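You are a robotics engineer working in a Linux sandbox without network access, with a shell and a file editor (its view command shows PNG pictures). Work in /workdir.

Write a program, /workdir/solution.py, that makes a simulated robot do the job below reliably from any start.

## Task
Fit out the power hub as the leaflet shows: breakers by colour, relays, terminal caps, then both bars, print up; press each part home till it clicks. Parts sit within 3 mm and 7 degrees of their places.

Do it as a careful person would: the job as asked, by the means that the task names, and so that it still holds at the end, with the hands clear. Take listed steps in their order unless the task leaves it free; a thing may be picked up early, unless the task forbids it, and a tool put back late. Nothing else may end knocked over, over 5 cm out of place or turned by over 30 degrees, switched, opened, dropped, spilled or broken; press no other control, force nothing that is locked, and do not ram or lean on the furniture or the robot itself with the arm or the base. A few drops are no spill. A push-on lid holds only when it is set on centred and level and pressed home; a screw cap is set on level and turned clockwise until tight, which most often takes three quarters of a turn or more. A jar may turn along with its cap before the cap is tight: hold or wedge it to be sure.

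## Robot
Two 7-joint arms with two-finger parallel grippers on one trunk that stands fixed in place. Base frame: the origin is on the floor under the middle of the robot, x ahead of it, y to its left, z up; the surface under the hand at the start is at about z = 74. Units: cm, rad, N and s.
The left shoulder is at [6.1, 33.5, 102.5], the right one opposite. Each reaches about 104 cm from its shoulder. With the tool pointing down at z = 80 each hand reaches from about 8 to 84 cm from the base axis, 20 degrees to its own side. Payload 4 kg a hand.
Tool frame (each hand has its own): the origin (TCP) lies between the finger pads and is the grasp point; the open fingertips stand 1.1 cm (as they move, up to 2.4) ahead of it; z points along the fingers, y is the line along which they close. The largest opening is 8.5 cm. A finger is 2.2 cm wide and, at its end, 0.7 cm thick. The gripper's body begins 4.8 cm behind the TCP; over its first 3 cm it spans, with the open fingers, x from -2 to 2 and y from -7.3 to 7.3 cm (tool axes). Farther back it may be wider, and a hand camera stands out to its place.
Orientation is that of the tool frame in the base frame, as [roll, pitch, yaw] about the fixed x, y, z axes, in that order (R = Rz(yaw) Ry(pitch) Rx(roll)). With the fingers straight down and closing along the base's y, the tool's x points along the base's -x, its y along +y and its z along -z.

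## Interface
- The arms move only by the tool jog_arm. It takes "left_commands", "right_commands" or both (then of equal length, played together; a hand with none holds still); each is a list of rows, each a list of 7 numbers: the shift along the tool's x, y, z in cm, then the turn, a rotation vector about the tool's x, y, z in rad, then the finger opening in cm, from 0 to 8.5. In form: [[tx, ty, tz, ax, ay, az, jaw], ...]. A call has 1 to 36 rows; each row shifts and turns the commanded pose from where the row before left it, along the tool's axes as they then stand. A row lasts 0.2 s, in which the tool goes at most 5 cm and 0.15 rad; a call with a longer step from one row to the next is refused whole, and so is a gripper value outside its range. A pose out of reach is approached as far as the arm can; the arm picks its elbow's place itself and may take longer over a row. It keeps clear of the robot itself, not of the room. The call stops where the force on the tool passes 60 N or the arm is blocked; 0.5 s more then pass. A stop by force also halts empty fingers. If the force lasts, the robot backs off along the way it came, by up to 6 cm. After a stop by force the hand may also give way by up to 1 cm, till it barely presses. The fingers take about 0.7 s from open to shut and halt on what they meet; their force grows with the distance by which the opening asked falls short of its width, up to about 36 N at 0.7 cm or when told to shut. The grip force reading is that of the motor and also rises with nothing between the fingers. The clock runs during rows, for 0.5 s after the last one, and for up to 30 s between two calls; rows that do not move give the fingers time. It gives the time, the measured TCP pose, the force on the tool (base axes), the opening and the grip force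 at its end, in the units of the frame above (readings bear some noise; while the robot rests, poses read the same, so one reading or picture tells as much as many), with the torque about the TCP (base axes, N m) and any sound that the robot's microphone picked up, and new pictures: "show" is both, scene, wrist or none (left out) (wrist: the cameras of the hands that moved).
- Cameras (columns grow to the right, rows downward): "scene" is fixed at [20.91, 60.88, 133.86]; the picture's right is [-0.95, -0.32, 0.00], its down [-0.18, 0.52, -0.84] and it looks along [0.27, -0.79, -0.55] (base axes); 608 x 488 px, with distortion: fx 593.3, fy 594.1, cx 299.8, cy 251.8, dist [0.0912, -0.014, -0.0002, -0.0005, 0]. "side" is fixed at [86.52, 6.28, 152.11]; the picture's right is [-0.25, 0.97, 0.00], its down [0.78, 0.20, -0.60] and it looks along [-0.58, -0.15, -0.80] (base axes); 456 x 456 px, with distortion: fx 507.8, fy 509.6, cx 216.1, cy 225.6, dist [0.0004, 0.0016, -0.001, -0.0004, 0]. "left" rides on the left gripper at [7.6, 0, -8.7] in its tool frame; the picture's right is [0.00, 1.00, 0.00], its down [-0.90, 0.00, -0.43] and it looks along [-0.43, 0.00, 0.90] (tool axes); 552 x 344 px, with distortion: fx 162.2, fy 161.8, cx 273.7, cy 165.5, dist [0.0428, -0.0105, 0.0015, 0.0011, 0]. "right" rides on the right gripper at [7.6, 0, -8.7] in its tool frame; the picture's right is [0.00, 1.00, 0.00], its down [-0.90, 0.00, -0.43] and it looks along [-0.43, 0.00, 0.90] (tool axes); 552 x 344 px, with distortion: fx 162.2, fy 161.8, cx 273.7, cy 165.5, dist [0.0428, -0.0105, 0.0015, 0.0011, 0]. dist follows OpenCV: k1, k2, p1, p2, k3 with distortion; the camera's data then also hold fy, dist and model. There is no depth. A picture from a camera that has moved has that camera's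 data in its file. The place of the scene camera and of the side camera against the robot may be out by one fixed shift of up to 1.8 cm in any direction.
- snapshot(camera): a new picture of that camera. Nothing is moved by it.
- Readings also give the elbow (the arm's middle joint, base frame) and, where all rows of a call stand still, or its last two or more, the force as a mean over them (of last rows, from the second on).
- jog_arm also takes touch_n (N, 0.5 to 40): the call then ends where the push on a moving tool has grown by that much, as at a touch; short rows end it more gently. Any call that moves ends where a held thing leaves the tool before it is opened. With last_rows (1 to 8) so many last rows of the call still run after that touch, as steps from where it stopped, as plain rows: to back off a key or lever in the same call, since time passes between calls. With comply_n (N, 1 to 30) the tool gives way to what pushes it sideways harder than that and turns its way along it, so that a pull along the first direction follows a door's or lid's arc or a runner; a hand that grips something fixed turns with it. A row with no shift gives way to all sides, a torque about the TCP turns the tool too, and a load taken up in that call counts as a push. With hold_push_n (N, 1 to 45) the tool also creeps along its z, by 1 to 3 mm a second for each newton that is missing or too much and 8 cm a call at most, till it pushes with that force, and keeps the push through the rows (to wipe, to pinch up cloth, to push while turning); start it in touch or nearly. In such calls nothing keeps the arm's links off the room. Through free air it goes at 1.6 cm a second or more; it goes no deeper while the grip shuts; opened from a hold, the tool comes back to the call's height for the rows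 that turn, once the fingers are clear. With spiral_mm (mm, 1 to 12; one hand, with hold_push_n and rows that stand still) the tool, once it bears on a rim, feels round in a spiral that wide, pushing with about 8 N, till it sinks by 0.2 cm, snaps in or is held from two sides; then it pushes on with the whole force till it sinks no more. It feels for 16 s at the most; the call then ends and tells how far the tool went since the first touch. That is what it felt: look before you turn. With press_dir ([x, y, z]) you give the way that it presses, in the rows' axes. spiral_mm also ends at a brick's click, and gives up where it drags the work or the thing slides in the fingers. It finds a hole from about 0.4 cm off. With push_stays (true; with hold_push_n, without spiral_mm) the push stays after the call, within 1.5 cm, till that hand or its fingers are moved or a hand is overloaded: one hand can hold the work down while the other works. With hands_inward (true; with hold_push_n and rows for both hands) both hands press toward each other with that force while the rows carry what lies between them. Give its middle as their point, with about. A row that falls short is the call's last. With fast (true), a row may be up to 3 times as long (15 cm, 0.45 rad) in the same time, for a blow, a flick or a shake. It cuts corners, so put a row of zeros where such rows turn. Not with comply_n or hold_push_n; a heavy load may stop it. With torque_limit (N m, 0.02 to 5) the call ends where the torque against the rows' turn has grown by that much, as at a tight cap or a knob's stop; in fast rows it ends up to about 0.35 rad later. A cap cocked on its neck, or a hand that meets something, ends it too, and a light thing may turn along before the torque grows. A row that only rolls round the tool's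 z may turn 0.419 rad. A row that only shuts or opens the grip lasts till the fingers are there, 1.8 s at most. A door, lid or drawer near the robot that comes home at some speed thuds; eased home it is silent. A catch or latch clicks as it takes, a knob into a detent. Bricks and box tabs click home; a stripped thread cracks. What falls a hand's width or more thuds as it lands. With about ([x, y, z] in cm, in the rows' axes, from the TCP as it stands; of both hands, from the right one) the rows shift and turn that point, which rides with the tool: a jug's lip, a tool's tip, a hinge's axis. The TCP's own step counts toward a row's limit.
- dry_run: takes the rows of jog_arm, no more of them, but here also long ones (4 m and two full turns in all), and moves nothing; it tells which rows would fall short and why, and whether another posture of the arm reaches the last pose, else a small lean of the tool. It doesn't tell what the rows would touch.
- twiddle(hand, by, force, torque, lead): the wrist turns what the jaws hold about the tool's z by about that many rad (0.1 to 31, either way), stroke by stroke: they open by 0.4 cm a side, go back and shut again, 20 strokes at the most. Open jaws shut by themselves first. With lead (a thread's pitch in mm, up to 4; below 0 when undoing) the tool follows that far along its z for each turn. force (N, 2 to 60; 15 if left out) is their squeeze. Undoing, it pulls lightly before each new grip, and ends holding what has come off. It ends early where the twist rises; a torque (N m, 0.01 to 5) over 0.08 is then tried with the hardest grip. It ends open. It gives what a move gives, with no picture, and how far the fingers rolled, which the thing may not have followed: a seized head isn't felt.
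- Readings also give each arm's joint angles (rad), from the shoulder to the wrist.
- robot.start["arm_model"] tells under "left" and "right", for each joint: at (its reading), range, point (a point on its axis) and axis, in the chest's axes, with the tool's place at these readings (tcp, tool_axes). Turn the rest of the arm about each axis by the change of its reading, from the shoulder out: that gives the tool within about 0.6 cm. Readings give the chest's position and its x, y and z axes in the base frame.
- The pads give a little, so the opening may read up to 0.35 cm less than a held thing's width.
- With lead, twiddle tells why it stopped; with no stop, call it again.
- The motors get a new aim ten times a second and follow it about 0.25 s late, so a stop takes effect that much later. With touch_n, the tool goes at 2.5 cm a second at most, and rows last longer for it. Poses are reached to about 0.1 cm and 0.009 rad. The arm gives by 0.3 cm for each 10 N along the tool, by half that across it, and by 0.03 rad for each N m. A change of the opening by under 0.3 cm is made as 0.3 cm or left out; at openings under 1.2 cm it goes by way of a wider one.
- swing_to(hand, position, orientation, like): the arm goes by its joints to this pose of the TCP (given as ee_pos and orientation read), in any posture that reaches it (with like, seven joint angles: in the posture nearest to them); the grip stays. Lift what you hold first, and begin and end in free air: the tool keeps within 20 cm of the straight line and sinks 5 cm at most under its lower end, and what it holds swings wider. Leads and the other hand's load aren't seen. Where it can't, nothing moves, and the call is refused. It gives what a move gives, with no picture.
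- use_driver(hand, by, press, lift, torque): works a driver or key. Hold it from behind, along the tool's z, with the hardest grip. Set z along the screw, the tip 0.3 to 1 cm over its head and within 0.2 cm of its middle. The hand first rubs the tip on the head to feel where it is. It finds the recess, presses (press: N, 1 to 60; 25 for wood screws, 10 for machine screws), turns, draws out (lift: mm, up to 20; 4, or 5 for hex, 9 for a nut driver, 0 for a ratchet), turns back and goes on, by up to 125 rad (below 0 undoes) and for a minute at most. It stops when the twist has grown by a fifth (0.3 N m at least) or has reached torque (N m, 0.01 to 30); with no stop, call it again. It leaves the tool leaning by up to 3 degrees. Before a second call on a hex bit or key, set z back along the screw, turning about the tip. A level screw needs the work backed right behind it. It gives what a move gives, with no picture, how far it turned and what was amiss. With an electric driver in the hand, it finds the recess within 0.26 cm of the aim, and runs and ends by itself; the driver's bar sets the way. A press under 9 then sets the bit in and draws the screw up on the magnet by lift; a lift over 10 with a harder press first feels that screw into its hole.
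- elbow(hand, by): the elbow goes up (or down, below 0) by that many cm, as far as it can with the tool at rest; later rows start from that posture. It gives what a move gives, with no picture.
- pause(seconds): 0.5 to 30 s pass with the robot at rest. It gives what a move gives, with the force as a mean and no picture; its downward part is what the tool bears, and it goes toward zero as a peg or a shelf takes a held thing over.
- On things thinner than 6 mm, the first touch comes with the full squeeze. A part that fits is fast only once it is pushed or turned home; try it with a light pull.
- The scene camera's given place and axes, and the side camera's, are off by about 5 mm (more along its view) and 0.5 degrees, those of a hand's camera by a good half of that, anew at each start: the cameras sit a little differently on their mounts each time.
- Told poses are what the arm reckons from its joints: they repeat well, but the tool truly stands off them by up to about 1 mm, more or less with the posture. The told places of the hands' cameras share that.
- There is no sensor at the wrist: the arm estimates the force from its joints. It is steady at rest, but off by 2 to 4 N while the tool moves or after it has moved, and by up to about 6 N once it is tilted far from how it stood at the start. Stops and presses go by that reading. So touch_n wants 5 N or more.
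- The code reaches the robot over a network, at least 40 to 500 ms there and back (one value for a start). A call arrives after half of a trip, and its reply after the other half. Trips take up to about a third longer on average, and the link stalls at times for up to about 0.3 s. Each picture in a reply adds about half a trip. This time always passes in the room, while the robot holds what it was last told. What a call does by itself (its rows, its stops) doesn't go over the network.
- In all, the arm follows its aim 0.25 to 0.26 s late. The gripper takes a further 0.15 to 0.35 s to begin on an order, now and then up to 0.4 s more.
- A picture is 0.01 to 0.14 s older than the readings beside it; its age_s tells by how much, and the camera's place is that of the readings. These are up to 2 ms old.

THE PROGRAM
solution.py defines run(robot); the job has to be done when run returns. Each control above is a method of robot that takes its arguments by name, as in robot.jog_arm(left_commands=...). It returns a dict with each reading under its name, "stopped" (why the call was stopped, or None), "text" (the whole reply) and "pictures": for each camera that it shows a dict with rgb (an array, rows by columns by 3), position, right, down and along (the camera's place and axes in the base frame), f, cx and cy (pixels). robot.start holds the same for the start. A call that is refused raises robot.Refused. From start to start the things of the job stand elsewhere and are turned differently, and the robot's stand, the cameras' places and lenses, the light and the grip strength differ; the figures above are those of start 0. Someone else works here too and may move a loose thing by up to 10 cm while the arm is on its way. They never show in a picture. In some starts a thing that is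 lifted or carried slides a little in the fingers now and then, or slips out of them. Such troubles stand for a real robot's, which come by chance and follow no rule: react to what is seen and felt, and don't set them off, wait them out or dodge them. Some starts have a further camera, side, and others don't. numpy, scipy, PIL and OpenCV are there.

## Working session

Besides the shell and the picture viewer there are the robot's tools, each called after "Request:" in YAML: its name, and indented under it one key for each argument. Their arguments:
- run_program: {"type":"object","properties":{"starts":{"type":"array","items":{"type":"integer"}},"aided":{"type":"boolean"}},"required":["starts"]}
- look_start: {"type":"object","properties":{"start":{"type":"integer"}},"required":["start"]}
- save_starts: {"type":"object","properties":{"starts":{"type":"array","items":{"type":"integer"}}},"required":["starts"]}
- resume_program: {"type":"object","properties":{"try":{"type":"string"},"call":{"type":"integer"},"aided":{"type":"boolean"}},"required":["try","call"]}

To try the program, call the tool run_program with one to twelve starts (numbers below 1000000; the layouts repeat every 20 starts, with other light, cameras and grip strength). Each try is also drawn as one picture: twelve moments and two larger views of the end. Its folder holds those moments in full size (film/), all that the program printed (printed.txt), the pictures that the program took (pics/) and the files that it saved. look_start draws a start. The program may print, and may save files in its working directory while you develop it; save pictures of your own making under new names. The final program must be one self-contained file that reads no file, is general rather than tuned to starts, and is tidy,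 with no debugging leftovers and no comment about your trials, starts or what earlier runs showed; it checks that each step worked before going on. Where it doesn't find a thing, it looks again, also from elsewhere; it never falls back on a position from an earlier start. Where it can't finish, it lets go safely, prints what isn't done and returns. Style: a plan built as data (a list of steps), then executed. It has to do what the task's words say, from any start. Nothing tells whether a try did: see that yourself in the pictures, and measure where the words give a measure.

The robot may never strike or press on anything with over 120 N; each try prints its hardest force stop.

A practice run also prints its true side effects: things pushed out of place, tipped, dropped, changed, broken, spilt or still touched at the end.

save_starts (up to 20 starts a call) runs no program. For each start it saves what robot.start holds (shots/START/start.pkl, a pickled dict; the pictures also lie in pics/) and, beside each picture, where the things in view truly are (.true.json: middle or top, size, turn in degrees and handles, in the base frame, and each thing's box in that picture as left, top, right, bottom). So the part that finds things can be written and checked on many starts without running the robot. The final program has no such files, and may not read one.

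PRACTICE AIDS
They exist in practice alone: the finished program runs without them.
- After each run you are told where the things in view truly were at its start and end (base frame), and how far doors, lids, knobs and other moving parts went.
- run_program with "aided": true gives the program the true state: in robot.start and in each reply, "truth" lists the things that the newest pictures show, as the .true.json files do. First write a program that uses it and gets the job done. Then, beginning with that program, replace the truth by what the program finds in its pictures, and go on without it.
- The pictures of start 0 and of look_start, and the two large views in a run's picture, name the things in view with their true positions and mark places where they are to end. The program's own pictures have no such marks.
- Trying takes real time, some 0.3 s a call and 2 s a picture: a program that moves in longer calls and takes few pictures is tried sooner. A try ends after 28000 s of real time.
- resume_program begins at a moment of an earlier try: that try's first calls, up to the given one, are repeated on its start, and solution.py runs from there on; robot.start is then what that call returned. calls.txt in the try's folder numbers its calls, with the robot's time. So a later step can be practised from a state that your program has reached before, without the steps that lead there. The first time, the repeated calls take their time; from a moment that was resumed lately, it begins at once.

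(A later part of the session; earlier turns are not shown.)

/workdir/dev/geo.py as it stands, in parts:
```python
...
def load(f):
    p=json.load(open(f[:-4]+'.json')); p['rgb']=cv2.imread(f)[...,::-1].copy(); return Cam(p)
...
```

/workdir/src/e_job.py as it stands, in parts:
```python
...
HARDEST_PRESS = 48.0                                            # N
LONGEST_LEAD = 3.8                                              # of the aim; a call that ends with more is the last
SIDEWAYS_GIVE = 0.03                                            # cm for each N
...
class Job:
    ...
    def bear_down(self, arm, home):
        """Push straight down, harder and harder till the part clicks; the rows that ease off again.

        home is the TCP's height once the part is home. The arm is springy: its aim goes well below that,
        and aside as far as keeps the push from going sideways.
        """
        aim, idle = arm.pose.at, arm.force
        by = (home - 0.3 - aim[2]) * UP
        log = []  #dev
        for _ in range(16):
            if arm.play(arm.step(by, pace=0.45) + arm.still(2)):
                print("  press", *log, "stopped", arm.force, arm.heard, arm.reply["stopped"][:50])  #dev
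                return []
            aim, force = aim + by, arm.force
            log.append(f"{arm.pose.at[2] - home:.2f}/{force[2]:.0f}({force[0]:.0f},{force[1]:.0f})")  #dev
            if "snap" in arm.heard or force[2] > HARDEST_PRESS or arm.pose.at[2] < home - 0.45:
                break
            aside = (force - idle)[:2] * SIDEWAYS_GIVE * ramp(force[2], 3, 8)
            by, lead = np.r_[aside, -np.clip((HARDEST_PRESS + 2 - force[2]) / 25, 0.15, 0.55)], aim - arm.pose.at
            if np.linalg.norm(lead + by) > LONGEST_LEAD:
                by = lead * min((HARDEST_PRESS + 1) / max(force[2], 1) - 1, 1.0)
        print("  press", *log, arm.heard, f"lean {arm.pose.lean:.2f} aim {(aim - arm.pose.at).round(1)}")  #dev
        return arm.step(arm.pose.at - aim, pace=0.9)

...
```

```bash
cd /workdir; cat src/a_head.py; cat dev/push2.py dev/drops.py dev/build.py; grep press runs/023_start176/log.txt | tail -90
```

```text
"""Fit out the power hub as its leaflet shows: breakers, relays, terminal caps, bars.

Lengths are in cm, angles in rad. The hub's own frame has u toward its far row
and v toward the terminals.
"""
import re
from collections import namedtuple
from functools import lru_cache
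from itertools import combinations, product

import cv2
import numpy as np
from scipy.optimize import least_squares, linear_sum_assignment
from scipy.spatial.transform import Rotation

# ------------------------------------------------------------------ the kit

TABLE = 74.0
DECK = TABLE + 3.2                      # top face of the hub
RACK = TABLE + 1.9                      # top face of a parts rack
PLATE = TABLE + 0.4                     # the hub's base plate
FOREFIELD = (-21.0, -12.0)              # u of the free strip of table before the hub
HUB_HALF = np.array([5.6, 12.0])
PLATE_HALF = np.array([6.9, 13.3])
NEAR, FAR = -3.0, 3.0                   # u of the two rows
BREAKER_V = (1.0, -1.4, -3.8, -6.2, -8.6)
RELAY_V, STUD_V, BAR_V = 6.2, 10.3, -3.8
BAR_HOLE = 7.0                          # from the middle of a bar to each hole

# size: the body along u, v and z as it sits on the hub; blades: what stands out below it;
# rest, mouth, home: height of the body's top where it is laid out, where the part meets
# the mouth of its seat and where it is home; bite: how far down it the fingertips reach;
# enter: how far it is led into its seat before it is let go.
Kind = namedtuple("Kind", "name size blades rest mouth home bite enter")
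BREAKER = Kind("breaker", (2.9, 0.9, 2.2), 1.2, RACK + 2.2, DECK + 3.4, DECK + 2.2, 1.0, 0.65)
RELAY = Kind("relay", (2.6, 2.6, 2.5), 1.2, RACK + 2.5, DECK + 3.7, DECK + 2.5, 1.0, 0.65)
CAP = Kind("cap", (2.2, 2.2, 2.0), 0.0, TABLE + 2.0, DECK + 3.3, DECK + 2.0, 1.2, 0.8)
BAR = Kind("bar", (1.6, 15.8, 1.0), 0.0, TABLE + 1.0, DECK + 4.2, DECK + 3.3, 0.8, 0.7)
KIND_OF = {"orange": BREAKER, "green": BREAKER, "yellow": BREAKER, "blue": RELAY,
           "red": CAP, "black": CAP, "white": BAR}

Seat = namedtuple("Seat", "colour u v")
LEAFLET = [
    [Seat(c, NEAR, v) for c, v in zip(("orange", "green", "orange", "yellow", "green"), BREAKER_V)],
    [Seat(c, FAR, v) for c, v in zip(("yellow", "orange", "green", "orange", "yellow"), BREAKER_V)],
    [Seat("blue", FAR, RELAY_V), Seat("blue", NEAR, RELAY_V)],
    [Seat("red", FAR, STUD_V), Seat("black", NEAR, STUD_V)],
    [Seat("white", FAR, BAR_V), Seat("white", NEAR, BAR_V)],
]
SEATS = [seat for group in LEAFLET for seat in group]

# Dark slits on the hub's deck (u, v, length), and the middles of its printed marks.
SLITS = ([(u + du, v, 0.85) for u in (NEAR, FAR) for du in (-0.8, 0.8) for v in BREAKER_V]
         + [(u + du, RELAY_V + dv, 0.7) for u in (NEAR, FAR) for du in (-0.65, 0.65) for dv in (-0.8, 0.8)])
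PRINTS = ([(u, v) for u in (-4.9, 4.9) for v in BREAKER_V]
          + [(0.0, v) for v in (6.9, 5.5, -0.8, -2.0, -3.2, -4.5, -5.8, -7.0)]
          + [(-1.1, STUD_V), (1.1, STUD_V)])

UP = np.array([0.0, 0.0, 1.0])
AROUND = np.arange(12) * np.pi / 6


def spin(yaw):
    c, s = np.cos(yaw), np.sin(yaw)
    return np.array([(c, -s, 0), (s, c, 0), (0, 0, 1)])


def turn_onto(a, b):
    """The least turn that brings one unit vector onto another."""
    return Rotation.from_rotvec(np.cross(a, b) / np.sinc(np.arccos(np.clip(a @ b, -1, 1)) / np.pi)).as_matrix()


def square_to(ways):
    """Unit vectors at right angles to vectors in a plane."""
    return ways[..., ::-1] * (1, -1) / (np.linalg.norm(ways, axis=-1, keepdims=True) + 1e-9)


def wrap(angle, period=2 * np.pi):
    return (angle + period / 2) % period - period / 2


def ramp(x, zero, one):
    return np.clip((x - zero) / (one - zero), 0.0, 1.0)


class Hub(namedtuple("Hub", "x y yaw")):
    def point(self, u, v, z=DECK):
        c, s = np.cos(self.yaw), np.sin(self.yaw)
        return np.stack(np.broadcast_arrays(self.x + c * u - s * v, self.y + s * u + c * v, z), -1)

    def local(self, point):
        d = np.asarray(point)[..., :2] - (self.x, self.y)
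        return d @ spin(self.yaw)[:2, :2]


HUBS = [(72.518, -5.937, -0.002), (72.463, -6.03, 0.002)]
def _run(robot):
    job = Job(robot); job.hub = Hub(72.5, -6.0, 0.0); job.room = surroundings(job.hub); job.fitted = list(SEATS)
    for a, hb in zip(job.arms, HUBS):
        a.hub = Hub(*hb); a.yaw = a.yaw_by_wrist(0.0); a.jaw = 0.0
    job.withdraw()
    for first in job.arms:
      job.use(first)
      for seat in SEATS[10:]:
        try: job.press(seat)
        except Trouble as t: print('Could not', seat, t)
        print('  ^', seat, job.active.hand)

_plain_run = _run
def _run(robot):
    rng = np.random.default_rng(int(abs(robot.start['left_ee_pos'][0]) * 1000))
    seats = [s for g in LEAFLET for s in g]
    doomed = {seats[k] for k in [*rng.choice(10, 2, replace=False), rng.choice([10, 11]), rng.choice([12, 13])]}
    if rng.random() < 0.5: doomed.add(seats[rng.choice([14, 15])])
    line_up = Job.line_up
    def dropping(self, grip, seat):
        if seat not in doomed: return line_up(self, grip, seat)
        doomed.remove(seat); arm = grip.arm; here = arm.pose
        rows = arm.path([here.at_height(CRUISE), grip.put.at_height(CRUISE)])
        k = max(rng.integers(1, len(rows)) - 1, 1)
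        arm.play(rows[:k] + [r[:6] + [arm.gap + 1.2] for r in rows[k:k + 3]]); arm.play(arm.still(2)); arm.yaw = arm.yaw_by_wrist(here.yaw)
        print('  DROPPED at', arm.pose.at.round(1))
        raise Trouble('DROPPED')
    Job.line_up = dropping
    _plain_run(robot)
import glob,sys
src=''.join(open(f).read() for f in sorted(glob.glob('/workdir/src/[a-z]_*.py')))
if sys.argv[1]=='final': src=''.join(l for l in src.splitlines(True) if not l.rstrip().endswith('#dev'))
else:
    src+=open('/workdir/dev/harness.py').read()
    for extra in sys.argv[2:]: src+=open(f'/workdir/dev/{extra}.py').read()
compile(src,'s','exec'); open('/workdir/solution.py','w').write(src); print(len(src.splitlines()),'lines')
  press -0.04/2(-1,-0) -0.06/7(-3,1) -0.06/12(-4,1) -0.07/19(-5,2) -0.08/23(-5,2) -0.08/29(-7,3) -0.07/33(-5,2) stopped [-8.02  3.92 49.97] [] stopped in row 6 (left hand): the arm was blocked;
  press -0.09/2(-0,0) -0.10/8(-2,1) -0.10/15(-3,1) -0.10/20(-4,1) -0.11/27(-5,2) -0.12/32(-4,1) -0.09/39(-4,2) stopped [-4.53  2.04 48.43] [] stopped in row 5 (left hand): the arm was blocked;
  press -0.04/2(-1,1) -0.06/8(-3,2) -0.07/13(-3,2) -0.08/18(-3,2) -0.08/23(-3,2) -0.12/29(-4,3) -0.12/34(-2,2) stopped [-3.37  2.26 49.24] [] stopped in row 6 (left hand): the arm was blocked;
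  press -0.09/3(-2,0) -0.12/8(-4,1) -0.13/15(-5,3) -0.13/20(-3,2) -0.14/27(-4,3) -0.14/32(-4,3) -0.14/38(-5,3) stopped [-4.96  4.28 49.23] [] stopped in row 5 (left hand): the arm was blocked;
  press -0.02/2(-0,1) -0.02/7(-3,3) -0.03/13(-5,4) -0.03/17(-3,2) -0.02/22(-3,3) -0.02/26(-3,2) stopped [-3.57  3.38 30.83] [] stopped in row 4 (left hand): the arm was blocked;
  press -0.05/2(0,1) -0.05/9(-2,2) -0.05/14(-3,3) -0.06/20(-5,3) -0.06/24(-3,2) -0.06/29(-4,3) -0.06/34(-3,2) stopped [-6.89  3.25 49.16] [] stopped in row 6 (left hand): the arm was blocked;
  press 0.06/7(-1,-1) 0.06/12(-4,-2) 0.06/17(-3,-3) 0.05/22(-3,-2) 0.05/28(-2,-3) 0.07/33(-3,-4) stopped [-2.17 -3.04 38.13] [] stopped in row 4 (right hand): the arm was blocked
  press 0.05/5(1,-2) 0.05/12(-1,-2) 0.05/17(-2,-3) 0.05/24(-3,-3) 0.04/30(-3,-4) 0.04/36(-2,-3) 0.04/41(-2,-4) stopped [-2.29 -3.03 48.92] [] stopped in row 4 (right hand): the arm was blocked
  press 0.09/6(1,-2) 0.07/11(-1,-4) 0.06/17(-3,-4) 0.05/21(-2,-4) 0.04/26(-1,-3) 0.04/31(-2,-3) stopped [-0.06 -2.55 35.32] [] stopped in row 4 (right hand): the arm was blocked
  press 0.07/6(-0,-2) 0.05/12(-0,-3) 0.04/18(-3,-4) 0.03/22(-2,-4) 0.03/29(-3,-5) 0.02/34(-1,-4) 0.02/40(-3,-4) stopped [-3.61 -3.91 49.08] [] stopped in row 4 (right hand): the arm was blocked
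  press 0.05/6(0,-1) 0.05/12(-2,-2) 0.05/18(-1,-3) 0.05/23(-1,-3) 0.05/29(-1,-4) 0.05/34(0,-3) 0.06/40(0,-3) stopped [-0.72 -3.1  47.79] [] stopped in row 4 (right hand): the arm was blocked
  press 0.05/6(0,-2) 0.04/14(-2,-3) 0.04/20(-3,-3) 0.04/26(-3,-4) 0.04/33(-3,-4) 0.04/39(-2,-2) 0.04/45(-2,-4) 0.04/49(-4,-4) [] lean 0.02 aim [-0.6 -0.1 -3.9]
```

```bash
cd /workdir; sed -i 's/^LONGEST_LEAD = 3.8 /LONGEST_LEAD = 3.2 /; s/max(force\[2\], 1) - 1, 1.0)/max(force[2], 1) - 1, 1.3)/' src/e_job.py; grep -n "LONGEST_LEAD\|1, 1.3" src/e_job.py; python3 dev/build.py dev push2
```

```text
15:LONGEST_LEAD = 3.2                                              # of the aim; a call that ends with more is the last
434:            if np.linalg.norm(lead + by) > LONGEST_LEAD:
435:                by = lead * min((HARDEST_PRESS + 1) / max(force[2], 1) - 1, 1.3)
1958 lines
```

Request:
resume_program:
  try: "021_start176"
  call: 384

```text
start 176: the program ran to its end; ended at 1133 s after 111 calls; force stops 0; side effects: none; picture: runs/024_start176/film.png
truly, at the start (base frame, cm): relay middle [79.4, 19.7, 76.5], turned 8.0 degrees; relay middle [71.1, -25.5, 76.5], turned -13.0 degrees; orange breaker middle [69.9, 18.4, 76.4], turned 8.0 degrees; green breaker middle [53.9, -21.6, 76.4], turned -13.0 degrees; orange breaker middle [58.0, 16.8, 76.4], turned 8.0 degrees; yellow breaker middle [61.7, -23.3, 76.4], turned -13.0 degrees; green breaker middle [50.0, -20.7, 76.4], turned -13.0 degrees; yellow breaker middle [62.0, 17.3, 76.4], turned 8.0 degrees; orange breaker middle [65.6, -24.2, 76.4], turned -13.0 degrees; green breaker middle [65.9, 17.9, 76.4], turned 8.0 degrees; orange breaker middle [73.8, 18.9, 76.4], turned 8.0 degrees; yellow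 breaker middle [57.8, -22.5, 76.4], turned -13.0 degrees; black terminal cap middle [48.4, -9.3, 75.0], turned 109.0 degrees; retaining bar middle [53.5, -6.6, 74.5], turned -98.0 degrees; red terminal cap middle [52.1, 6.7, 75.0], turned -17.0 degrees; retaining bar middle [61.1, -0.1, 74.5], turned -83.0 degrees
truly, at the end (base frame, cm): relay middle [69.5, 0.2, 77.8], turned -90.0 degrees; relay middle [75.5, 0.2, 77.9], turned 90.0 degrees; orange breaker middle [69.5, -5.0, 77.7], turned -90.0 degrees; green breaker middle [69.5, -14.6, 77.7], turned 90.0 degrees; orange breaker middle [75.5, -12.2, 77.7], turned -90.0 degrees; yellow breaker middle [69.5, -12.2, 77.7], turned 90.0 degrees; green breaker middle [75.5, -9.8, 77.7], turned 90.0 degrees; yellow breaker middle [75.5, -5.0, 77.7], turned -90.0 degrees; orange breaker middle [69.5, -9.8, 77.7], turned 91.0 degrees; green breaker middle [69.5, -7.4, 77.7], turned -89.0 degrees; orange breaker middle [75.5, -7.4, 77.7], turned 91.0 degrees; yellow breaker middle [75.5, -14.6, 77.7], turned 90.0 degrees; black terminal cap middle [69.5, 4.3, 78.2], turned 113.0 degrees; retaining bar middle [69.5, -9.8, 80.0], turned -90.0 degrees; red terminal cap middle [75.5, 4.3, 78.2], turned -18.0 degrees; retaining bar middle [75.5, -9.8, 80.0], turned -90.0 degrees
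 calls 111 clock 1133.1
```

```bash
cd /workdir; grep "press\|Could" runs/024_start176/log.txt | cut -c1-220
```

```text
  press -0.04/2(-1,-0) -0.06/7(-3,1) -0.06/12(-4,1) -0.07/19(-5,2) -0.08/23(-5,2) -0.08/29(-7,3) stopped [-13.03   6.34  49.06] [] stopped in row 7 (left hand): the arm was blocked;
  press -0.08/2(-2,-1) -0.08/8(-4,1) -0.08/14(-5,2) -0.08/19(-3,1) -0.09/26(-5,3) -0.10/32(-4,2) stopped [-7.59  4.9  49.51] [] stopped in row 6 (left hand): the arm was blocked;
  press -0.09/1(-1,1) -0.11/7(-3,2) -0.12/12(-4,2) -0.13/17(-4,3) -0.13/23(-3,2) -0.14/28(-4,2) stopped [-8.55  3.96 50.79] [] stopped in row 7 (left hand): the arm was blocked;
  press -0.07/2(-2,-0) -0.09/8(-4,1) -0.11/14(-4,1) -0.11/19(-4,2) -0.12/26(-5,2) -0.11/31(-3,1) stopped [-7.08  3.02 52.01] [] stopped in row 6 (left hand): the arm was blocked;
  press -0.01/2(-1,1) -0.01/8(-3,2) -0.02/12(-4,2) -0.02/17(-4,3) -0.03/22(-3,2) -0.05/26(-3,3) stopped [-8.1   6.34 50.42] [] stopped in row 9 (left hand): the arm was blocked;
  press -0.04/2(0,0) -0.04/7(-2,2) -0.04/14(-4,4) -0.05/18(-4,3) -0.05/23(-3,2) -0.05/28(-4,3) stopped [-10.26   6.38  51.11] [] stopped in row 7 (left hand): the arm was blocked;
  press 0.07/6(0,-2) 0.07/12(-2,-3) 0.07/17(-1,-3) 0.07/21(-2,-3) 0.06/26(-1,-4) 0.08/31(-1,-4) stopped [-4.02 -5.89 50.58] [] stopped in row 7 (right hand): the arm was blocked
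  press 0.04/6(1,-1) 0.03/12(-1,-1) 0.03/18(-1,-2) 0.03/24(-2,-3) 0.03/29(0,-3) 0.03/35(-1,-4) stopped [-2.26 -4.7  48.93] [] stopped in row 5 (right hand): the arm was blocked
  press 0.10/7(1,-2) 0.08/12(-1,-3) 0.07/17(-2,-4) 0.06/21(-1,-3) 0.06/26(-2,-3) 0.05/32(-4,-4) stopped [-5.46 -3.42 47.58] [] stopped in row 6 (right hand): the arm was blocked
  press 0.07/6(1,-2) 0.05/12(-2,-3) 0.04/18(-4,-5) 0.04/25(-4,-6) 0.03/29(-3,-5) 0.03/35(-4,-6) stopped [-6.37 -6.68 48.29] [] stopped in row 5 (right hand): the arm was blocked
  press 0.06/6(2,-2) 0.06/13(-1,-3) 0.05/18(-1,-3) 0.05/25(-2,-3) 0.05/30(-2,-3) 0.05/36(-1,-2) stopped [-2.67 -2.36 47.31] [] stopped in row 5 (right hand): the arm was blocked
  press 0.02/6(0,-2) 0.01/13(-2,-3) 0.01/20(-3,-4) 0.01/26(-4,-5) 0.01/33(-2,-3) 0.01/39(-2,-3) 0.01/49(-3,-4) [] lean 0.02 aim [-0.6 -0.1 -3.9]
```

```bash
cd /workdir; python3 dev/build.py final; python3 dev/unused.py; awk 'length>120' solution.py; cp solution.py dev/final_v4.py; rm -rf dev/src_v4; cp -r src dev/src_v4
```

```text
1874 lines
unused top ['run', '__init__']
attrs never read []
```

Request:
run_program:
  starts: [210,211,212,213,214,215,216,217,218,219]

```text
start 210: the program ran to its end; ended at 552 s after 265 calls; force stops 0; side effects: none; picture: runs/025_start210/film.png
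truly, at the start (base frame, cm): relay middle [59.5, 25.9, 76.5], turned 19.0 degrees; relay middle [57.1, -19.9, 76.5], turned 5.0 degrees; orange breaker middle [50.4, 22.8, 76.4], turned 19.0 degrees; green breaker middle [39.6, -21.6, 76.4], turned 5.0 degrees; orange breaker middle [39.1, 18.9, 76.4], turned 19.0 degrees; yellow breaker middle [47.5, -20.8, 76.4], turned 5.0 degrees; green breaker middle [35.6, -22.0, 76.4], turned 5.0 degrees; yellow breaker middle [42.9, 20.2, 76.4], turned 19.0 degrees; orange breaker middle [51.5, -20.4, 76.4], turned 5.0 degrees; green breaker middle [46.6, 21.5, 76.4], turned 19.0 degrees; orange breaker middle [54.2, 24.1, 76.4], turned 19.0 degrees; yellow breaker middle [43.5, -21.2, 76.4], turned 5.0 degrees; black terminal cap middle [29.6, -16.0, 75.0], turned 9.0 degrees; retaining bar middle [31.3, 2.0, 74.5], turned -98.0 degrees; red terminal cap middle [29.9, 17.4, 75.0], turned -76.0 degrees; retaining bar middle [39.7, -7.8, 74.5], turned -81.0 degrees
truly, at the end (base frame, cm): relay middle [49.5, 5.2, 77.9], turned 90.0 degrees; relay middle [55.5, 5.2, 77.9], turned -90.0 degrees; orange breaker middle [49.5, -4.8, 77.7], turned -90.0 degrees; green breaker middle [49.5, -9.6, 77.7], turned 90.0 degrees; orange breaker middle [55.5, -2.4, 77.7], turned -90.0 degrees; yellow breaker middle [55.5, -9.6, 77.7], turned 90.0 degrees; green breaker middle [55.5, -4.8, 77.7], turned 90.0 degrees; yellow breaker middle [55.5, 0.0, 77.7], turned -90.0 degrees; orange breaker middle [55.5, -7.2, 77.7], turned 90.0 degrees; green breaker middle [49.5, -2.4, 77.7], turned -90.0 degrees; orange breaker middle [49.5, 0.0, 77.7], turned -90.0 degrees; yellow breaker middle [49.5, -7.2, 77.7], turned 90.0 degrees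; black terminal cap middle [49.5, 9.3, 78.2], turned 5.0 degrees; retaining bar middle [55.5, -4.8, 80.0], turned -90.0 degrees; red terminal cap middle [55.5, 9.3, 78.2], turned -76.0 degrees; retaining bar middle [49.5, -4.8, 80.0], turned -90.0 degrees
The hub is fitted out.

start 211: the program ran to its end; ended at 633 s after 297 calls; force stops 0; side effects: none; picture: runs/025_start211/film.png
truly, at the start (base frame, cm): relay middle [64.2, 24.2, 76.5], turned -5.0 degrees; relay middle [56.3, -18.6, 76.5], turned -3.0 degrees; orange breaker middle [54.7, 25.0, 76.4], turned -5.0 degrees; green breaker middle [38.7, -17.5, 76.4], turned -3.0 degrees; orange breaker middle [42.7, 26.0, 76.4], turned -5.0 degrees; yellow breaker middle [46.7, -18.0, 76.4], turned -3.0 degrees; green breaker middle [34.7, -17.3, 76.4], turned -3.0 degrees; yellow breaker middle [46.7, 25.7, 76.4], turned -5.0 degrees; orange breaker middle [50.7, -18.3, 76.4], turned -3.0 degrees; green breaker middle [50.7, 25.4, 76.4], turned -5.0 degrees; orange breaker middle [58.6, 24.7, 76.4], turned -5.0 degrees; yellow breaker middle [42.7, -17.8, 76.4], turned -3.0 degrees; black terminal cap middle [39.6, -9.3, 75.0], turned 130.0 degrees; retaining bar middle [35.6, 6.2, 74.5], turned -91.0 degrees; red terminal cap middle [43.7, 17.6, 75.0], turned 84.0 degrees; retaining bar middle [44.8, 0.4, 74.5], turned -90.0 degrees
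truly, at the end (base frame, cm): relay middle [60.5, 10.2, 77.9], turned -90.0 degrees; relay middle [54.5, 10.2, 77.9], turned -90.0 degrees; orange breaker middle [60.5, 2.6, 77.7], turned -90.0 degrees; green breaker middle [60.5, 0.2, 77.7], turned 91.0 degrees; orange breaker middle [54.5, 5.0, 77.7], turned -90.0 degrees; yellow breaker middle [54.5, -2.2, 77.7], turned 90.0 degrees; green breaker middle [54.5, -4.6, 77.7], turned 90.0 degrees; yellow breaker middle [60.5, 5.0, 77.7], turned -91.0 degrees; orange breaker middle [60.5, -2.2, 77.7], turned 90.0 degrees; green breaker middle [54.5, 2.6, 77.7], turned -90.0 degrees; orange breaker middle [54.5, 0.2, 77.7], turned -91.0 degrees; yellow breaker middle [60.5, -4.6, 77.7], turned 90.0 degrees; black terminal cap middle [54.5, 14.3, 78.2], turned 127.0 degrees; retaining bar middle [60.5, 0.2, 80.0], turned -90.0 degrees; red terminal cap middle [60.5, 14.3, 78.2], turned 83.0 degrees; retaining bar middle [54.5, 0.2, 80.0], turned -90.0 degrees
The hub is fitted out.

start 212: the program ran to its end; ended at 645 s after 325 calls; force stops 0; side effects: none; picture: runs/025_start212/film.png
truly, at the start (base frame, cm): relay middle [59.0, 16.7, 76.5], turned 2.0 degrees; relay middle [61.7, -26.3, 76.5], turned -2.0 degrees; orange breaker middle [49.4, 16.5, 76.4], turned 2.0 degrees; green breaker middle [44.1, -25.7, 76.4], turned -2.0 degrees; orange breaker middle [37.4, 16.1, 76.4], turned 2.0 degrees; yellow breaker middle [52.1, -26.0, 76.4], turned -2.0 degrees; green breaker middle [40.1, -25.5, 76.4], turned -2.0 degrees; yellow breaker middle [41.4, 16.2, 76.4], turned 2.0 degrees; orange breaker middle [56.1, -26.1, 76.4], turned -2.0 degrees; green breaker middle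 [45.4, 16.3, 76.4], turned 2.0 degrees; orange breaker middle [53.4, 16.6, 76.4], turned 2.0 degrees; yellow breaker middle [48.1, -25.8, 76.4], turned -2.0 degrees; black terminal cap middle [46.9, 2.0, 75.0], turned 27.0 degrees; retaining bar middle [35.7, 3.9, 74.5], turned -86.0 degrees; red terminal cap middle [43.9, 9.7, 75.0], turned 117.0 degrees; retaining bar middle [40.1, -10.5, 74.5], turned 86.0 degrees
truly, at the end (base frame, cm): relay middle [60.5, 0.2, 77.9], turned 90.0 degrees; relay middle [54.5, 0.2, 77.9], turned -90.0 degrees; orange breaker middle [54.5, -9.8, 77.7], turned -90.0 degrees; green breaker middle [54.5, -14.6, 77.7], turned 90.0 degrees; orange breaker middle [54.5, -5.0, 77.7], turned -90.0 degrees; yellow breaker middle [60.5, -14.6, 77.7], turned 90.0 degrees; green breaker middle [60.5, -9.8, 77.7], turned 90.0 degrees; yellow breaker middle [60.5, -5.0, 77.7], turned -90.0 degrees; orange breaker middle [60.5, -12.2, 77.7], turned 90.0 degrees; green breaker middle [54.5, -7.4, 77.7], turned -90.0 degrees; orange breaker middle [60.5, -7.4, 77.7], turned -90.0 degrees; yellow breaker middle [54.5, -12.2, 77.7], turned 90.0 degrees; black terminal cap middle [54.5, 4.3, 78.2], turned 26.0 degrees; retaining bar middle [60.5, -9.8, 80.0], turned -90.0 degrees; red terminal cap middle [60.5, 4.3, 78.2], turned 116.0 degrees; retaining bar middle [54.5, -9.8, 80.0], turned 90.0 degrees
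Could not yet fit the orange breaker at -6.2 cm in the far row: the right arm was stopped: stopped in row 7 (right hand): the held thing left the tool; the commanded pose is now the measured one
The hub is fitted out.

start 213: the program ran to its end; ended at 643 s after 281 calls; force stops 0; side effects: none; picture: runs/025_start213/film.png
truly, at the start (base frame, cm): relay middle [57.8, 17.8, 76.5], turned -9.0 degrees; relay middle [56.3, -24.2, 76.5], turned 9.0 degrees; orange breaker middle [48.4, 19.3, 76.4], turned -9.0 degrees; green breaker middle [38.9, -26.9, 76.4], turned 9.0 degrees; orange breaker middle [36.5, 21.2, 76.4], turned -9.0 degrees; yellow breaker middle [46.8, -25.7, 76.4], turned 9.0 degrees; green breaker middle [34.9, -27.5, 76.4], turned 9.0 degrees; yellow breaker middle [40.5, 20.5, 76.4], turned -9.0 degrees; orange breaker middle [50.8, -25.1, 76.4], turned 9.0 degrees; green breaker middle [44.4, 19.9, 76.4], turned -9.0 degrees; orange breaker middle [52.3, 18.7, 76.4], turned -9.0 degrees; yellow breaker middle [42.9, -26.3, 76.4], turned 9.0 degrees; black terminal cap middle [28.8, -26.0, 75.0], turned -159.0 degrees; retaining bar middle [32.9, -9.0, 74.5], turned -100.0 degrees; red terminal cap middle [37.8, 5.9, 75.0], turned -152.0 degrees; retaining bar middle [40.3, -8.3, 74.5], turned -105.0 degrees
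truly, at the end (base frame, cm): relay middle [55.5, 0.2, 77.9], turned -90.0 degrees; relay middle [49.5, 0.2, 77.9], turned 90.0 degrees; orange breaker middle [49.5, -5.0, 77.7], turned -90.0 degrees; green breaker middle [49.5, -14.6, 77.7], turned 90.0 degrees; orange breaker middle [55.5, -7.4, 77.7], turned -90.0 degrees; yellow breaker middle [49.5, -12.2, 77.7], turned 90.0 degrees; green breaker middle [55.5, -9.8, 77.7], turned 90.0 degrees; yellow breaker middle [55.5, -5.0, 77.7], turned -90.0 degrees; orange breaker middle [55.5, -12.2, 77.7], turned 90.0 degrees; green breaker middle [49.5, -7.4, 77.7], turned -90.0 degrees; orange breaker middle [49.5, -9.8, 77.7], turned -90.0 degrees; yellow breaker middle [55.5, -14.6, 77.7], turned 91.0 degrees; black terminal cap middle [49.5, 4.3, 78.2], turned -158.0 degrees; retaining bar middle [55.5, -9.8, 80.0], turned -90.0 degrees; red terminal cap middle [55.5, 4.3, 78.2], turned -156.0 degrees; retaining bar middle [49.5, -9.8, 80.0], turned -90.0 degrees
Could not yet fit the red cap at 10.3 cm in the far row: the red part isn't where it was
The hub is fitted out.

start 214: the program ran to its end; ended at 566 s after 264 calls; force stops 0; side effects: none; picture: runs/025_start214/film.png
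truly, at the start (base frame, cm): relay middle [70.1, 11.4, 76.5], turned -2.0 degrees; relay middle [62.0, -28.5, 76.5], turned -8.0 degrees; orange breaker middle [60.5, 11.7, 76.4], turned -2.0 degrees; green breaker middle [44.6, -26.1, 76.4], turned -8.0 degrees; orange breaker middle [48.5, 12.2, 76.4], turned -2.0 degrees; yellow breaker middle [52.5, -27.2, 76.4], turned -8.0 degrees; green breaker middle [40.6, -25.5, 76.4], turned -8.0 degrees; yellow breaker middle [52.5, 12.1, 76.4], turned -2.0 degrees; orange breaker middle [56.5, -27.7, 76.4], turned -8.0 degrees; green breaker middle [56.5, 11.9, 76.4], turned -2.0 degrees; orange breaker middle [64.5, 11.6, 76.4], turned -2.0 degrees; yellow breaker middle [48.6, -26.6, 76.4], turned -8.0 degrees; black terminal cap middle [39.3, -13.0, 75.0], turned 122.0 degrees; retaining bar middle [41.6, 1.5, 74.5], turned -108.0 degrees; red terminal cap middle [51.2, 5.4, 75.0], turned 106.0 degrees; retaining bar middle [49.2, -7.0, 74.5], turned -96.0 degrees
truly, at the end (base frame, cm): relay middle [59.5, 0.2, 77.9], turned -90.0 degrees; relay middle [65.5, 0.2, 77.9], turned -90.0 degrees; orange breaker middle [59.5, -9.8, 77.7], turned -90.0 degrees; green breaker middle [65.5, -9.8, 77.7], turned 90.0 degrees; orange breaker middle [65.5, -7.4, 77.7], turned 90.0 degrees; yellow breaker middle [65.5, -5.0, 77.7], turned 90.0 degrees; green breaker middle [59.5, -14.6, 77.7], turned 90.0 degrees; yellow breaker middle [65.5, -14.6, 77.7], turned 90.0 degrees; orange breaker middle [65.5, -12.2, 77.7], turned 90.0 degrees; green breaker middle [59.5, -7.4, 77.7], turned -90.0 degrees; orange breaker middle [59.5, -5.0, 77.7], turned -90.0 degrees; yellow breaker middle [59.5, -12.2, 77.7], turned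 90.0 degrees; black terminal cap middle [59.5, 4.3, 78.2], turned 123.0 degrees; retaining bar middle [59.5, -9.8, 80.0], turned -90.0 degrees; red terminal cap middle [65.5, 4.3, 78.2], turned 106.0 degrees; retaining bar middle [65.5, -9.8, 80.0], turned -90.0 degrees
The hub is fitted out.

start 215: the program ran to its end; ended at 628 s after 301 calls; force stops 0; side effects: none; picture: runs/025_start215/film.png
truly, at the start (base frame, cm): relay middle [55.3, 26.9, 76.5], turned 6.0 degrees; relay middle [54.7, -16.9, 76.5], turned 0.0 degrees; orange breaker middle [45.7, 25.9, 76.4], turned 6.0 degrees; green breaker middle [37.1, -16.7, 76.4], turned 0.0 degrees; orange breaker middle [33.8, 24.7, 76.4], turned 6.0 degrees; yellow breaker middle [45.1, -16.8, 76.4], turned 0.0 degrees; green breaker middle [33.1, -16.7, 76.4], turned 0.0 degrees; yellow breaker middle [37.8, 25.1, 76.4], turned 6.0 degrees; orange breaker middle [49.1, -16.8, 76.4], turned 0.0 degrees; green breaker middle [41.8, 25.5, 76.4], turned 6.0 degrees; orange breaker middle [49.7, 26.4, 76.4], turned 6.0 degrees; yellow breaker middle [41.1, -16.8, 76.4], turned 0.0 degrees; black terminal cap middle [36.5, -10.0, 75.0], turned -179.0 degrees; retaining bar middle [35.7, 3.3, 74.5], turned -68.0 degrees; red terminal cap middle [38.1, 13.8, 75.0], turned 83.0 degrees; retaining bar middle [43.3, 9.6, 74.8], turned -80.0 degrees
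truly, at the end (base frame, cm): relay middle [49.5, 10.2, 77.9], turned 90.0 degrees; relay middle [55.5, 10.2, 77.9], turned -90.0 degrees; orange breaker middle [49.5, 0.2, 77.7], turned -90.0 degrees; green breaker middle [49.5, -4.6, 77.7], turned 90.0 degrees; orange breaker middle [49.5, 5.0, 77.7], turned -90.0 degrees; yellow breaker middle [49.5, -2.2, 77.7], turned 90.0 degrees; green breaker middle [55.5, 0.2, 77.7], turned 90.0 degrees; yellow breaker middle [55.5, 5.0, 77.7], turned -90.0 degrees; orange breaker middle [55.5, -2.2, 77.7], turned 90.0 degrees; green breaker middle [49.5, 2.6, 77.7], turned -90.0 degrees; orange breaker middle [55.5, 2.6, 77.7], turned -90.0 degrees; yellow breaker middle [55.5, -4.6, 77.7], turned 90.0 degrees; black terminal cap middle [49.5, 14.3, 78.2], turned -179.0 degrees; retaining bar middle [55.5, 0.2, 80.0], turned -90.0 degrees; red terminal cap middle [55.5, 14.3, 78.2], turned 82.0 degrees; retaining bar middle [49.5, 0.2, 80.0], turned -90.0 degrees
Could not yet fit the green breaker at -8.6 cm in the near row: the right arm was stopped: stopped in row 7 (right hand): the held thing left the tool; the commanded pose is now the measured one
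Could not yet fit the green breaker at -8.6 cm in the near row: the right arm was stopped: stopped in row 19 (right hand): the held thing left the tool; the commanded pose is now the measured one
Could not yet fit the white bar at -3.8 cm in the near row: the part is held askew
The hub is fitted out.

start 216: the program ran to its end; ended at 651 s after 296 calls; force stops 0; side effects: none; picture: runs/025_start216/film.png
truly, at the start (base frame, cm): relay middle [79.4, 19.7, 76.5], turned 8.0 degrees; relay middle [71.1, -25.5, 76.5], turned -13.0 degrees; orange breaker middle [69.9, 18.4, 76.4], turned 8.0 degrees; green breaker middle [53.9, -21.6, 76.4], turned -13.0 degrees; orange breaker middle [58.0, 16.8, 76.4], turned 8.0 degrees; yellow breaker middle [61.7, -23.3, 76.4], turned -13.0 degrees; green breaker middle [50.0, -20.7, 76.4], turned -13.0 degrees; yellow breaker middle [62.0, 17.3, 76.4], turned 8.0 degrees; orange breaker middle [65.6, -24.2, 76.4], turned -13.0 degrees; green breaker middle [65.9, 17.9, 76.4], turned 8.0 degrees; orange breaker middle [73.8, 18.9, 76.4], turned 8.0 degrees; yellow breaker middle [57.8, -22.5, 76.4], turned -13.0 degrees; black terminal cap middle [48.4, -9.3, 75.0], turned 109.0 degrees; retaining bar middle [53.5, -6.6, 74.5], turned -98.0 degrees; red terminal cap middle [52.1, 6.7, 75.0], turned -17.0 degrees; retaining bar middle [61.1, -0.1, 74.5], turned -83.0 degrees
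truly, at the end (base frame, cm): relay middle [69.5, 0.2, 77.9], turned -90.0 degrees; relay middle [75.6, 0.3, 77.9], turned 90.0 degrees; orange breaker middle [69.5, -5.0, 77.7], turned -90.0 degrees; green breaker middle [75.5, -9.8, 77.7], turned 90.0 degrees; orange breaker middle [75.5, -12.2, 77.7], turned -91.0 degrees; yellow breaker middle [75.5, -14.6, 77.7], turned 90.0 degrees; green breaker middle [69.5, -14.6, 77.7], turned 90.0 degrees; yellow breaker middle [75.5, -5.0, 77.7], turned -91.0 degrees; orange breaker middle [69.5, -9.8, 77.7], turned 90.0 degrees; green breaker middle [69.5, -7.4, 77.7], turned -90.0 degrees; orange breaker middle [75.5, -7.4, 77.7], turned 91.0 degrees; yellow breaker middle [69.5, -12.2, 77.7], turned 90.0 degrees; black terminal cap middle [69.5, 4.3, 78.2], turned 111.0 degrees; retaining bar middle [69.5, -9.8, 80.0], turned -90.0 degrees; red terminal cap middle [75.5, 4.3, 78.2], turned -15.0 degrees; retaining bar middle [75.5, -9.8, 80.0], turned -90.0 degrees
Could not yet fit the blue relay at 6.2 cm in the far row: the blue part can't be gripped where it stands
The hub is fitted out.

start 217: the program ran to its end; ended at 777 s after 337 calls; force stops 0; side effects: none; picture: runs/025_start217/film.png
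truly, at the start (base frame, cm): relay middle [74.6, 20.8, 76.5], turned 11.0 degrees; relay middle [72.8, -25.9, 76.5], turned -1.0 degrees; orange breaker middle [65.2, 18.9, 76.4], turned 11.0 degrees; green breaker middle [55.2, -25.7, 76.4], turned -1.0 degrees; orange breaker middle [53.4, 16.5, 76.4], turned 11.0 degrees; yellow breaker middle [63.2, -25.8, 76.4], turned -1.0 degrees; green breaker middle [51.2, -25.7, 76.4], turned -1.0 degrees; yellow breaker middle [57.3, 17.3, 76.4], turned 11.0 degrees; orange breaker middle [67.2, -25.9, 76.4], turned -1.0 degrees; green breaker middle [61.2, 18.1, 76.4], turned 11.0 degrees; orange breaker middle [69.1, 19.7, 76.4], turned 11.0 degrees; yellow breaker middle [59.2, -25.8, 76.4], turned -1.0 degrees; black terminal cap middle [52.8, -18.4, 75.0], turned -99.0 degrees; retaining bar middle [46.6, -12.2, 74.5], turned -97.0 degrees; red terminal cap middle [55.4, 9.2, 75.0], turned -83.0 degrees; retaining bar middle [56.2, -6.2, 74.5], turned -99.0 degrees
truly, at the end (base frame, cm): relay middle [70.5, 0.2, 77.9], turned -90.0 degrees; relay middle [64.5, 0.2, 77.9], turned 90.0 degrees; orange breaker middle [64.5, -5.0, 77.7], turned -90.0 degrees; green breaker middle [64.5, -14.6, 77.7], turned 90.0 degrees; orange breaker middle [70.5, -12.2, 77.7], turned 90.0 degrees; yellow breaker middle [70.5, -14.6, 77.7], turned 90.0 degrees; green breaker middle [70.5, -9.8, 77.7], turned 90.0 degrees; yellow breaker middle [70.5, -5.0, 77.7], turned -90.0 degrees; orange breaker middle [70.5, -7.4, 77.7], turned 90.0 degrees; green breaker middle [64.5, -7.4, 77.7], turned -90.0 degrees; orange breaker middle [64.5, -9.8, 77.7], turned -89.0 degrees; yellow breaker middle [64.5, -12.2, 77.7], turned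 90.0 degrees; black terminal cap middle [64.5, 4.3, 78.2], turned -98.0 degrees; retaining bar middle [70.5, -9.8, 80.0], turned -90.0 degrees; red terminal cap middle [70.5, 4.3, 78.2], turned -79.0 degrees; retaining bar middle [64.5, -9.8, 80.0], turned -90.0 degrees
Could not yet fit the green breaker at -3.8 cm in the far row: the right arm was stopped: stopped in row 17 (right hand): the held thing left the tool; the commanded pose is now the measured one
Could not yet fit the blue relay at 6.2 cm in the far row: the part didn't stay where it was put
The hub is fitted out.

start 218: the program ran to its end; ended at 651 s after 314 calls; force stops 0; side effects: none; picture: runs/025_start218/film.png
truly, at the start (base frame, cm): relay middle [67.3, 17.1, 76.5], turned 7.0 degrees; relay middle [69.5, -27.3, 76.5], turned 0.0 degrees; orange breaker middle [57.8, 16.0, 76.4], turned 7.0 degrees; green breaker middle [51.9, -27.3, 76.4], turned 0.0 degrees; orange breaker middle [45.9, 14.6, 76.4], turned 7.0 degrees; yellow breaker middle [59.9, -27.3, 76.4], turned 0.0 degrees; green breaker middle [47.9, -27.3, 76.4], turned 0.0 degrees; yellow breaker middle [49.9, 15.1, 76.4], turned 7.0 degrees; orange breaker middle [63.9, -27.3, 76.4], turned 0.0 degrees; green breaker middle [53.8, 15.5, 76.4], turned 7.0 degrees; orange breaker middle [61.8, 16.4, 76.4], turned 7.0 degrees; yellow breaker middle [55.9, -27.3, 76.4], turned 0.0 degrees; black terminal cap middle [41.0, -26.2, 75.0], turned -170.0 degrees; retaining bar middle [41.1, -6.9, 74.5], turned 104.0 degrees; red terminal cap middle [47.8, 3.7, 75.0], turned 137.0 degrees; retaining bar middle [51.3, -9.5, 74.5], turned -116.0 degrees
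truly, at the end (base frame, cm): relay middle [65.6, 0.2, 77.9], turned 90.0 degrees; relay middle [59.5, 0.2, 77.9], turned 90.0 degrees; orange breaker middle [65.5, -7.4, 77.7], turned -90.0 degrees; green breaker middle [59.5, -14.6, 77.7], turned 90.0 degrees; orange breaker middle [59.5, -9.8, 77.7], turned -90.0 degrees; yellow breaker middle [65.5, -14.6, 77.7], turned 90.0 degrees; green breaker middle [65.5, -9.8, 77.7], turned 90.0 degrees; yellow breaker middle [65.5, -5.0, 77.7], turned -89.0 degrees; orange breaker middle [65.5, -12.2, 77.7], turned 90.0 degrees; green breaker middle [59.5, -7.4, 77.7], turned -90.0 degrees; orange breaker middle [59.5, -5.0, 77.7], turned -90.0 degrees; yellow breaker middle [59.5, -12.2, 77.7], turned 90.0 degrees; black terminal cap middle [59.5, 4.3, 78.2], turned -174.0 degrees; retaining bar middle [65.5, -9.8, 80.0], turned 90.0 degrees; red terminal cap middle [65.5, 4.3, 78.2], turned 141.0 degrees; retaining bar middle [59.5, -9.8, 80.0], turned -90.0 degrees
The hub is fitted out.

start 219: the program ran to its end; ended at 543 s after 279 calls; force stops 0; side effects: none; picture: runs/025_start219/film.png
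truly, at the start (base frame, cm): relay middle [65.4, 22.9, 76.5], turned -25.0 degrees; relay middle [64.0, -15.7, 76.5], turned 4.0 degrees; orange breaker middle [56.7, 26.9, 76.4], turned -25.0 degrees; green breaker middle [46.4, -16.9, 76.4], turned 4.0 degrees; orange breaker middle [45.8, 31.9, 76.4], turned -25.0 degrees; yellow breaker middle [54.4, -16.4, 76.4], turned 4.0 degrees; green breaker middle [42.4, -17.2, 76.4], turned 4.0 degrees; yellow breaker middle [49.4, 30.3, 76.4], turned -25.0 degrees; orange breaker middle [58.4, -16.1, 76.4], turned 4.0 degrees; green breaker middle [53.1, 28.6, 76.4], turned -25.0 degrees; orange breaker middle [60.3, 25.3, 76.4], turned -25.0 degrees; yellow breaker middle [50.4, -16.6, 76.4], turned 4.0 degrees; black terminal cap middle [40.4, 1.5, 75.0], turned 96.0 degrees; retaining bar middle [44.1, 6.8, 74.5], turned -89.0 degrees; red terminal cap middle [39.5, 24.8, 75.0], turned -109.0 degrees; retaining bar middle [49.3, -0.3, 74.5], turned -97.0 degrees
truly, at the end (base frame, cm): relay middle [65.5, 10.2, 77.9], turned -90.0 degrees; relay middle [59.5, 10.2, 77.9], turned -90.0 degrees; orange breaker middle [59.5, 0.2, 77.7], turned -89.0 degrees; green breaker middle [59.5, -4.6, 77.7], turned 90.0 degrees; orange breaker middle [65.5, 2.6, 77.7], turned -90.0 degrees; yellow breaker middle [65.5, -4.6, 77.7], turned 90.0 degrees; green breaker middle [65.5, 0.2, 77.7], turned 89.0 degrees; yellow breaker middle [65.5, 5.0, 77.7], turned -90.0 degrees; orange breaker middle [65.5, -2.2, 77.7], turned 91.0 degrees; green breaker middle [59.5, 2.6, 77.7], turned -90.0 degrees; orange breaker middle [59.5, 5.0, 77.7], turned -90.0 degrees; yellow breaker middle [59.5, -2.2, 77.7], turned 90.0 degrees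; black terminal cap middle [59.5, 14.3, 78.2], turned 97.0 degrees; retaining bar middle [59.5, 0.2, 80.0], turned -90.0 degrees; red terminal cap middle [65.5, 14.3, 78.2], turned -109.0 degrees; retaining bar middle [65.5, 0.2, 80.0], turned -90.0 degrees
The hub is fitted out.
```

View /workdir/runs/025_start215/film.png

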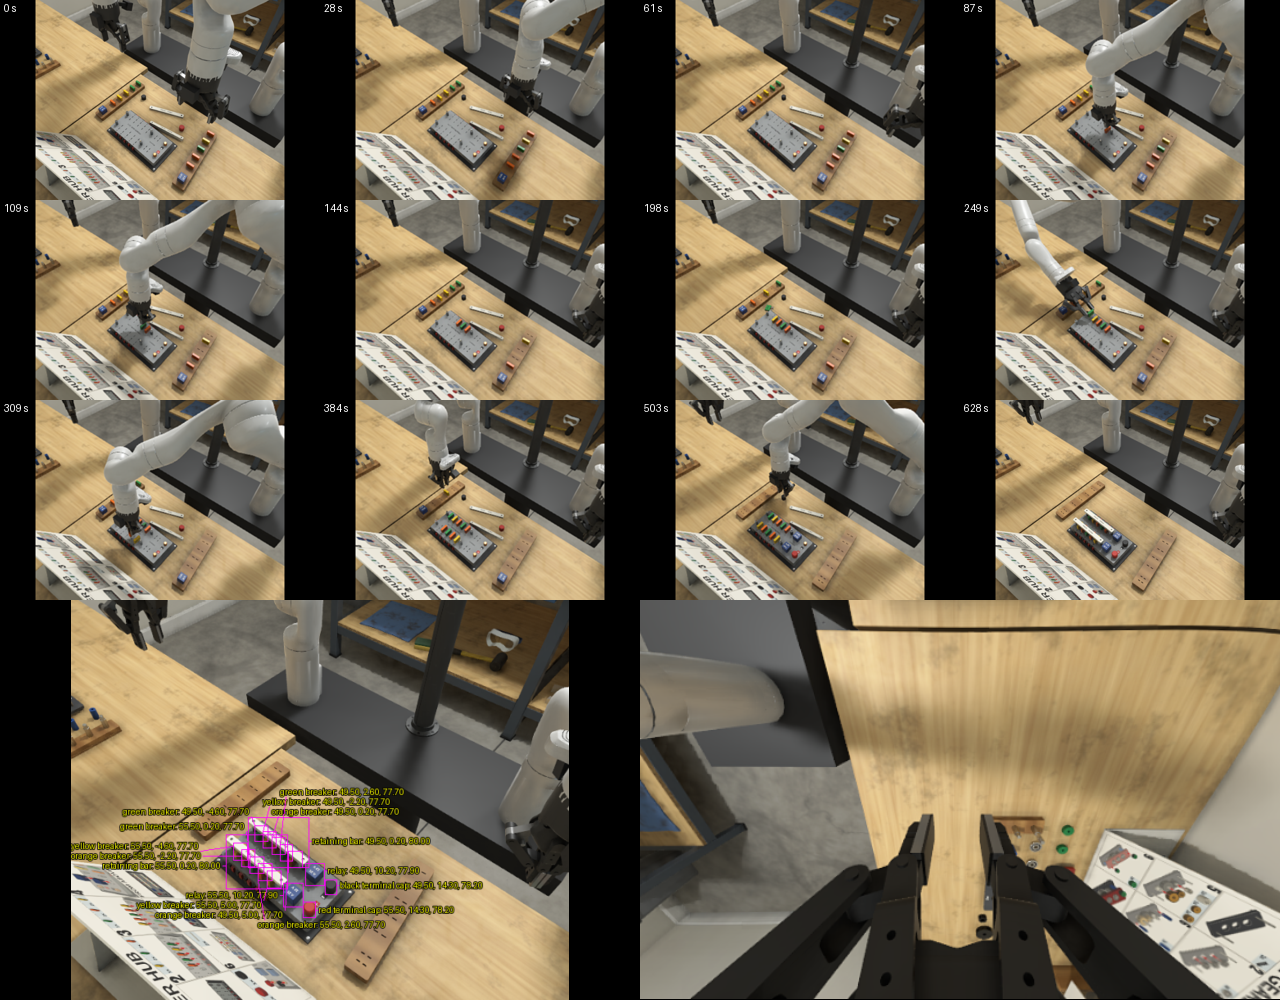

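```bash
cd /workdir; ls shots | head -50; python3 - <<'E'
import json,glob
for s in range(20):
    fs=glob.glob(f'shots/{s}/**/*.true.json',recursive=True)
    seen={}
    for f in fs:
        d=json.load(open(f))
        things=d if isinstance(d,list) else d.get('things',d)
        for t in things:
            if 'bar' in t.get('name',''):
                seen[str(t.get('centre',t.get('middle')))]=(t.get('tilt'),t.get('size'))
    print(s,seen)
E
```

```text
0
1
10
11
12
13
14
15
16
17
18
19
2
3
4
5
6
7
8
9
0 {'[33.6, -3.8, 74.5]': (0, [15.8, 1.6, 1.0]), '[40.9, -8.6, 74.5]': (0, [15.8, 1.6, 1.0])}
1 {'[35.2, 0.1, 74.5]': (0, [15.8, 1.6, 1.0]), '[42.2, -1.3, 74.5]': (0, [15.8, 1.6, 1.0])}
2 {'[31.5, -3.8, 74.5]': (0, [15.8, 1.6, 1.0]), '[41.0, -4.2, 74.5]': (0, [15.8, 1.6, 1.0])}
3 {'[33.5, -1.5, 74.5]': (0, [15.8, 1.6, 1.0]), '[40.9, 1.4, 74.5]': (0, [15.8, 1.6, 1.0])}
4 {'[33.7, 3.5, 74.5]': (0, [15.8, 1.6, 1.0]), '[37.2, 7.8, 74.5]': (0, [15.8, 1.6, 1.0])}
5 {'[40.2, -8.3, 74.5]': (0, [15.8, 1.6, 1.0]), '[45.9, -3.6, 74.5]': (0, [15.8, 1.6, 1.0])}
6 {'[45.6, -4.7, 74.5]': (0, [15.8, 1.6, 1.0]), '[52.0, 0.2, 74.5]': (0, [15.8, 1.6, 1.0])}
7 {'[43.4, -9.8, 74.5]': (0, [15.8, 1.6, 1.0]), '[49.4, -3.4, 74.5]': (0, [15.8, 1.6, 1.0])}
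8 {'[50.9, 0.4, 74.5]': (0, [15.8, 1.6, 1.0]), '[56.0, -2.0, 74.5]': (0, [15.8, 1.6, 1.0])}
9 {'[48.5, -1.5, 74.5]': (0, [15.8, 1.6, 1.0]), '[54.5, 6.6, 74.5]': (0, [15.8, 1.6, 1.0])}
10 {'[31.3, 2.0, 74.5]': (0, [15.8, 1.6, 1.0]), '[39.7, -7.8, 74.5]': (0, [15.8, 1.6, 1.0])}
11 {'[35.6, 6.2, 74.5]': (0, [15.8, 1.6, 1.0]), '[44.8, 0.4, 74.5]': (0, [15.8, 1.6, 1.0])}
12 {'[35.7, 3.9, 74.5]': (0, [15.8, 1.6, 1.0]), '[40.1, -10.5, 74.5]': (0, [15.8, 1.6, 1.0])}
13 {'[32.9, -9.0, 74.5]': (0, [15.8, 1.6, 1.0]), '[40.3, -8.3, 74.5]': (0, [15.8, 1.6, 1.0])}
14 {'[41.6, 1.5, 74.5]': (0, [15.8, 1.6, 1.0]), '[49.2, -7.0, 74.5]': (0, [15.8, 1.6, 1.0])}
15 {'[35.7, 3.3, 74.5]': (0, [15.8, 1.6, 1.0]), '[43.3, 9.6, 74.8]': (25, [15.8, 1.6, 1.0])}
16 {'[53.5, -6.6, 74.5]': (0, [15.8, 1.6, 1.0]), '[61.1, -0.1, 74.5]': (0, [15.8, 1.6, 1.0])}
17 {'[46.6, -12.2, 74.5]': (0, [15.8, 1.6, 1.0]), '[56.2, -6.2, 74.5]': (0, [15.8, 1.6, 1.0])}
18 {'[41.1, -6.9, 74.5]': (0, [15.8, 1.6, 1.0]), '[51.3, -9.5, 74.5]': (0, [15.8, 1.6, 1.0])}
19 {'[44.1, 6.8, 74.5]': (0, [15.8, 1.6, 1.0]), '[49.3, -0.3, 74.5]': (0, [15.8, 1.6, 1.0])}
```

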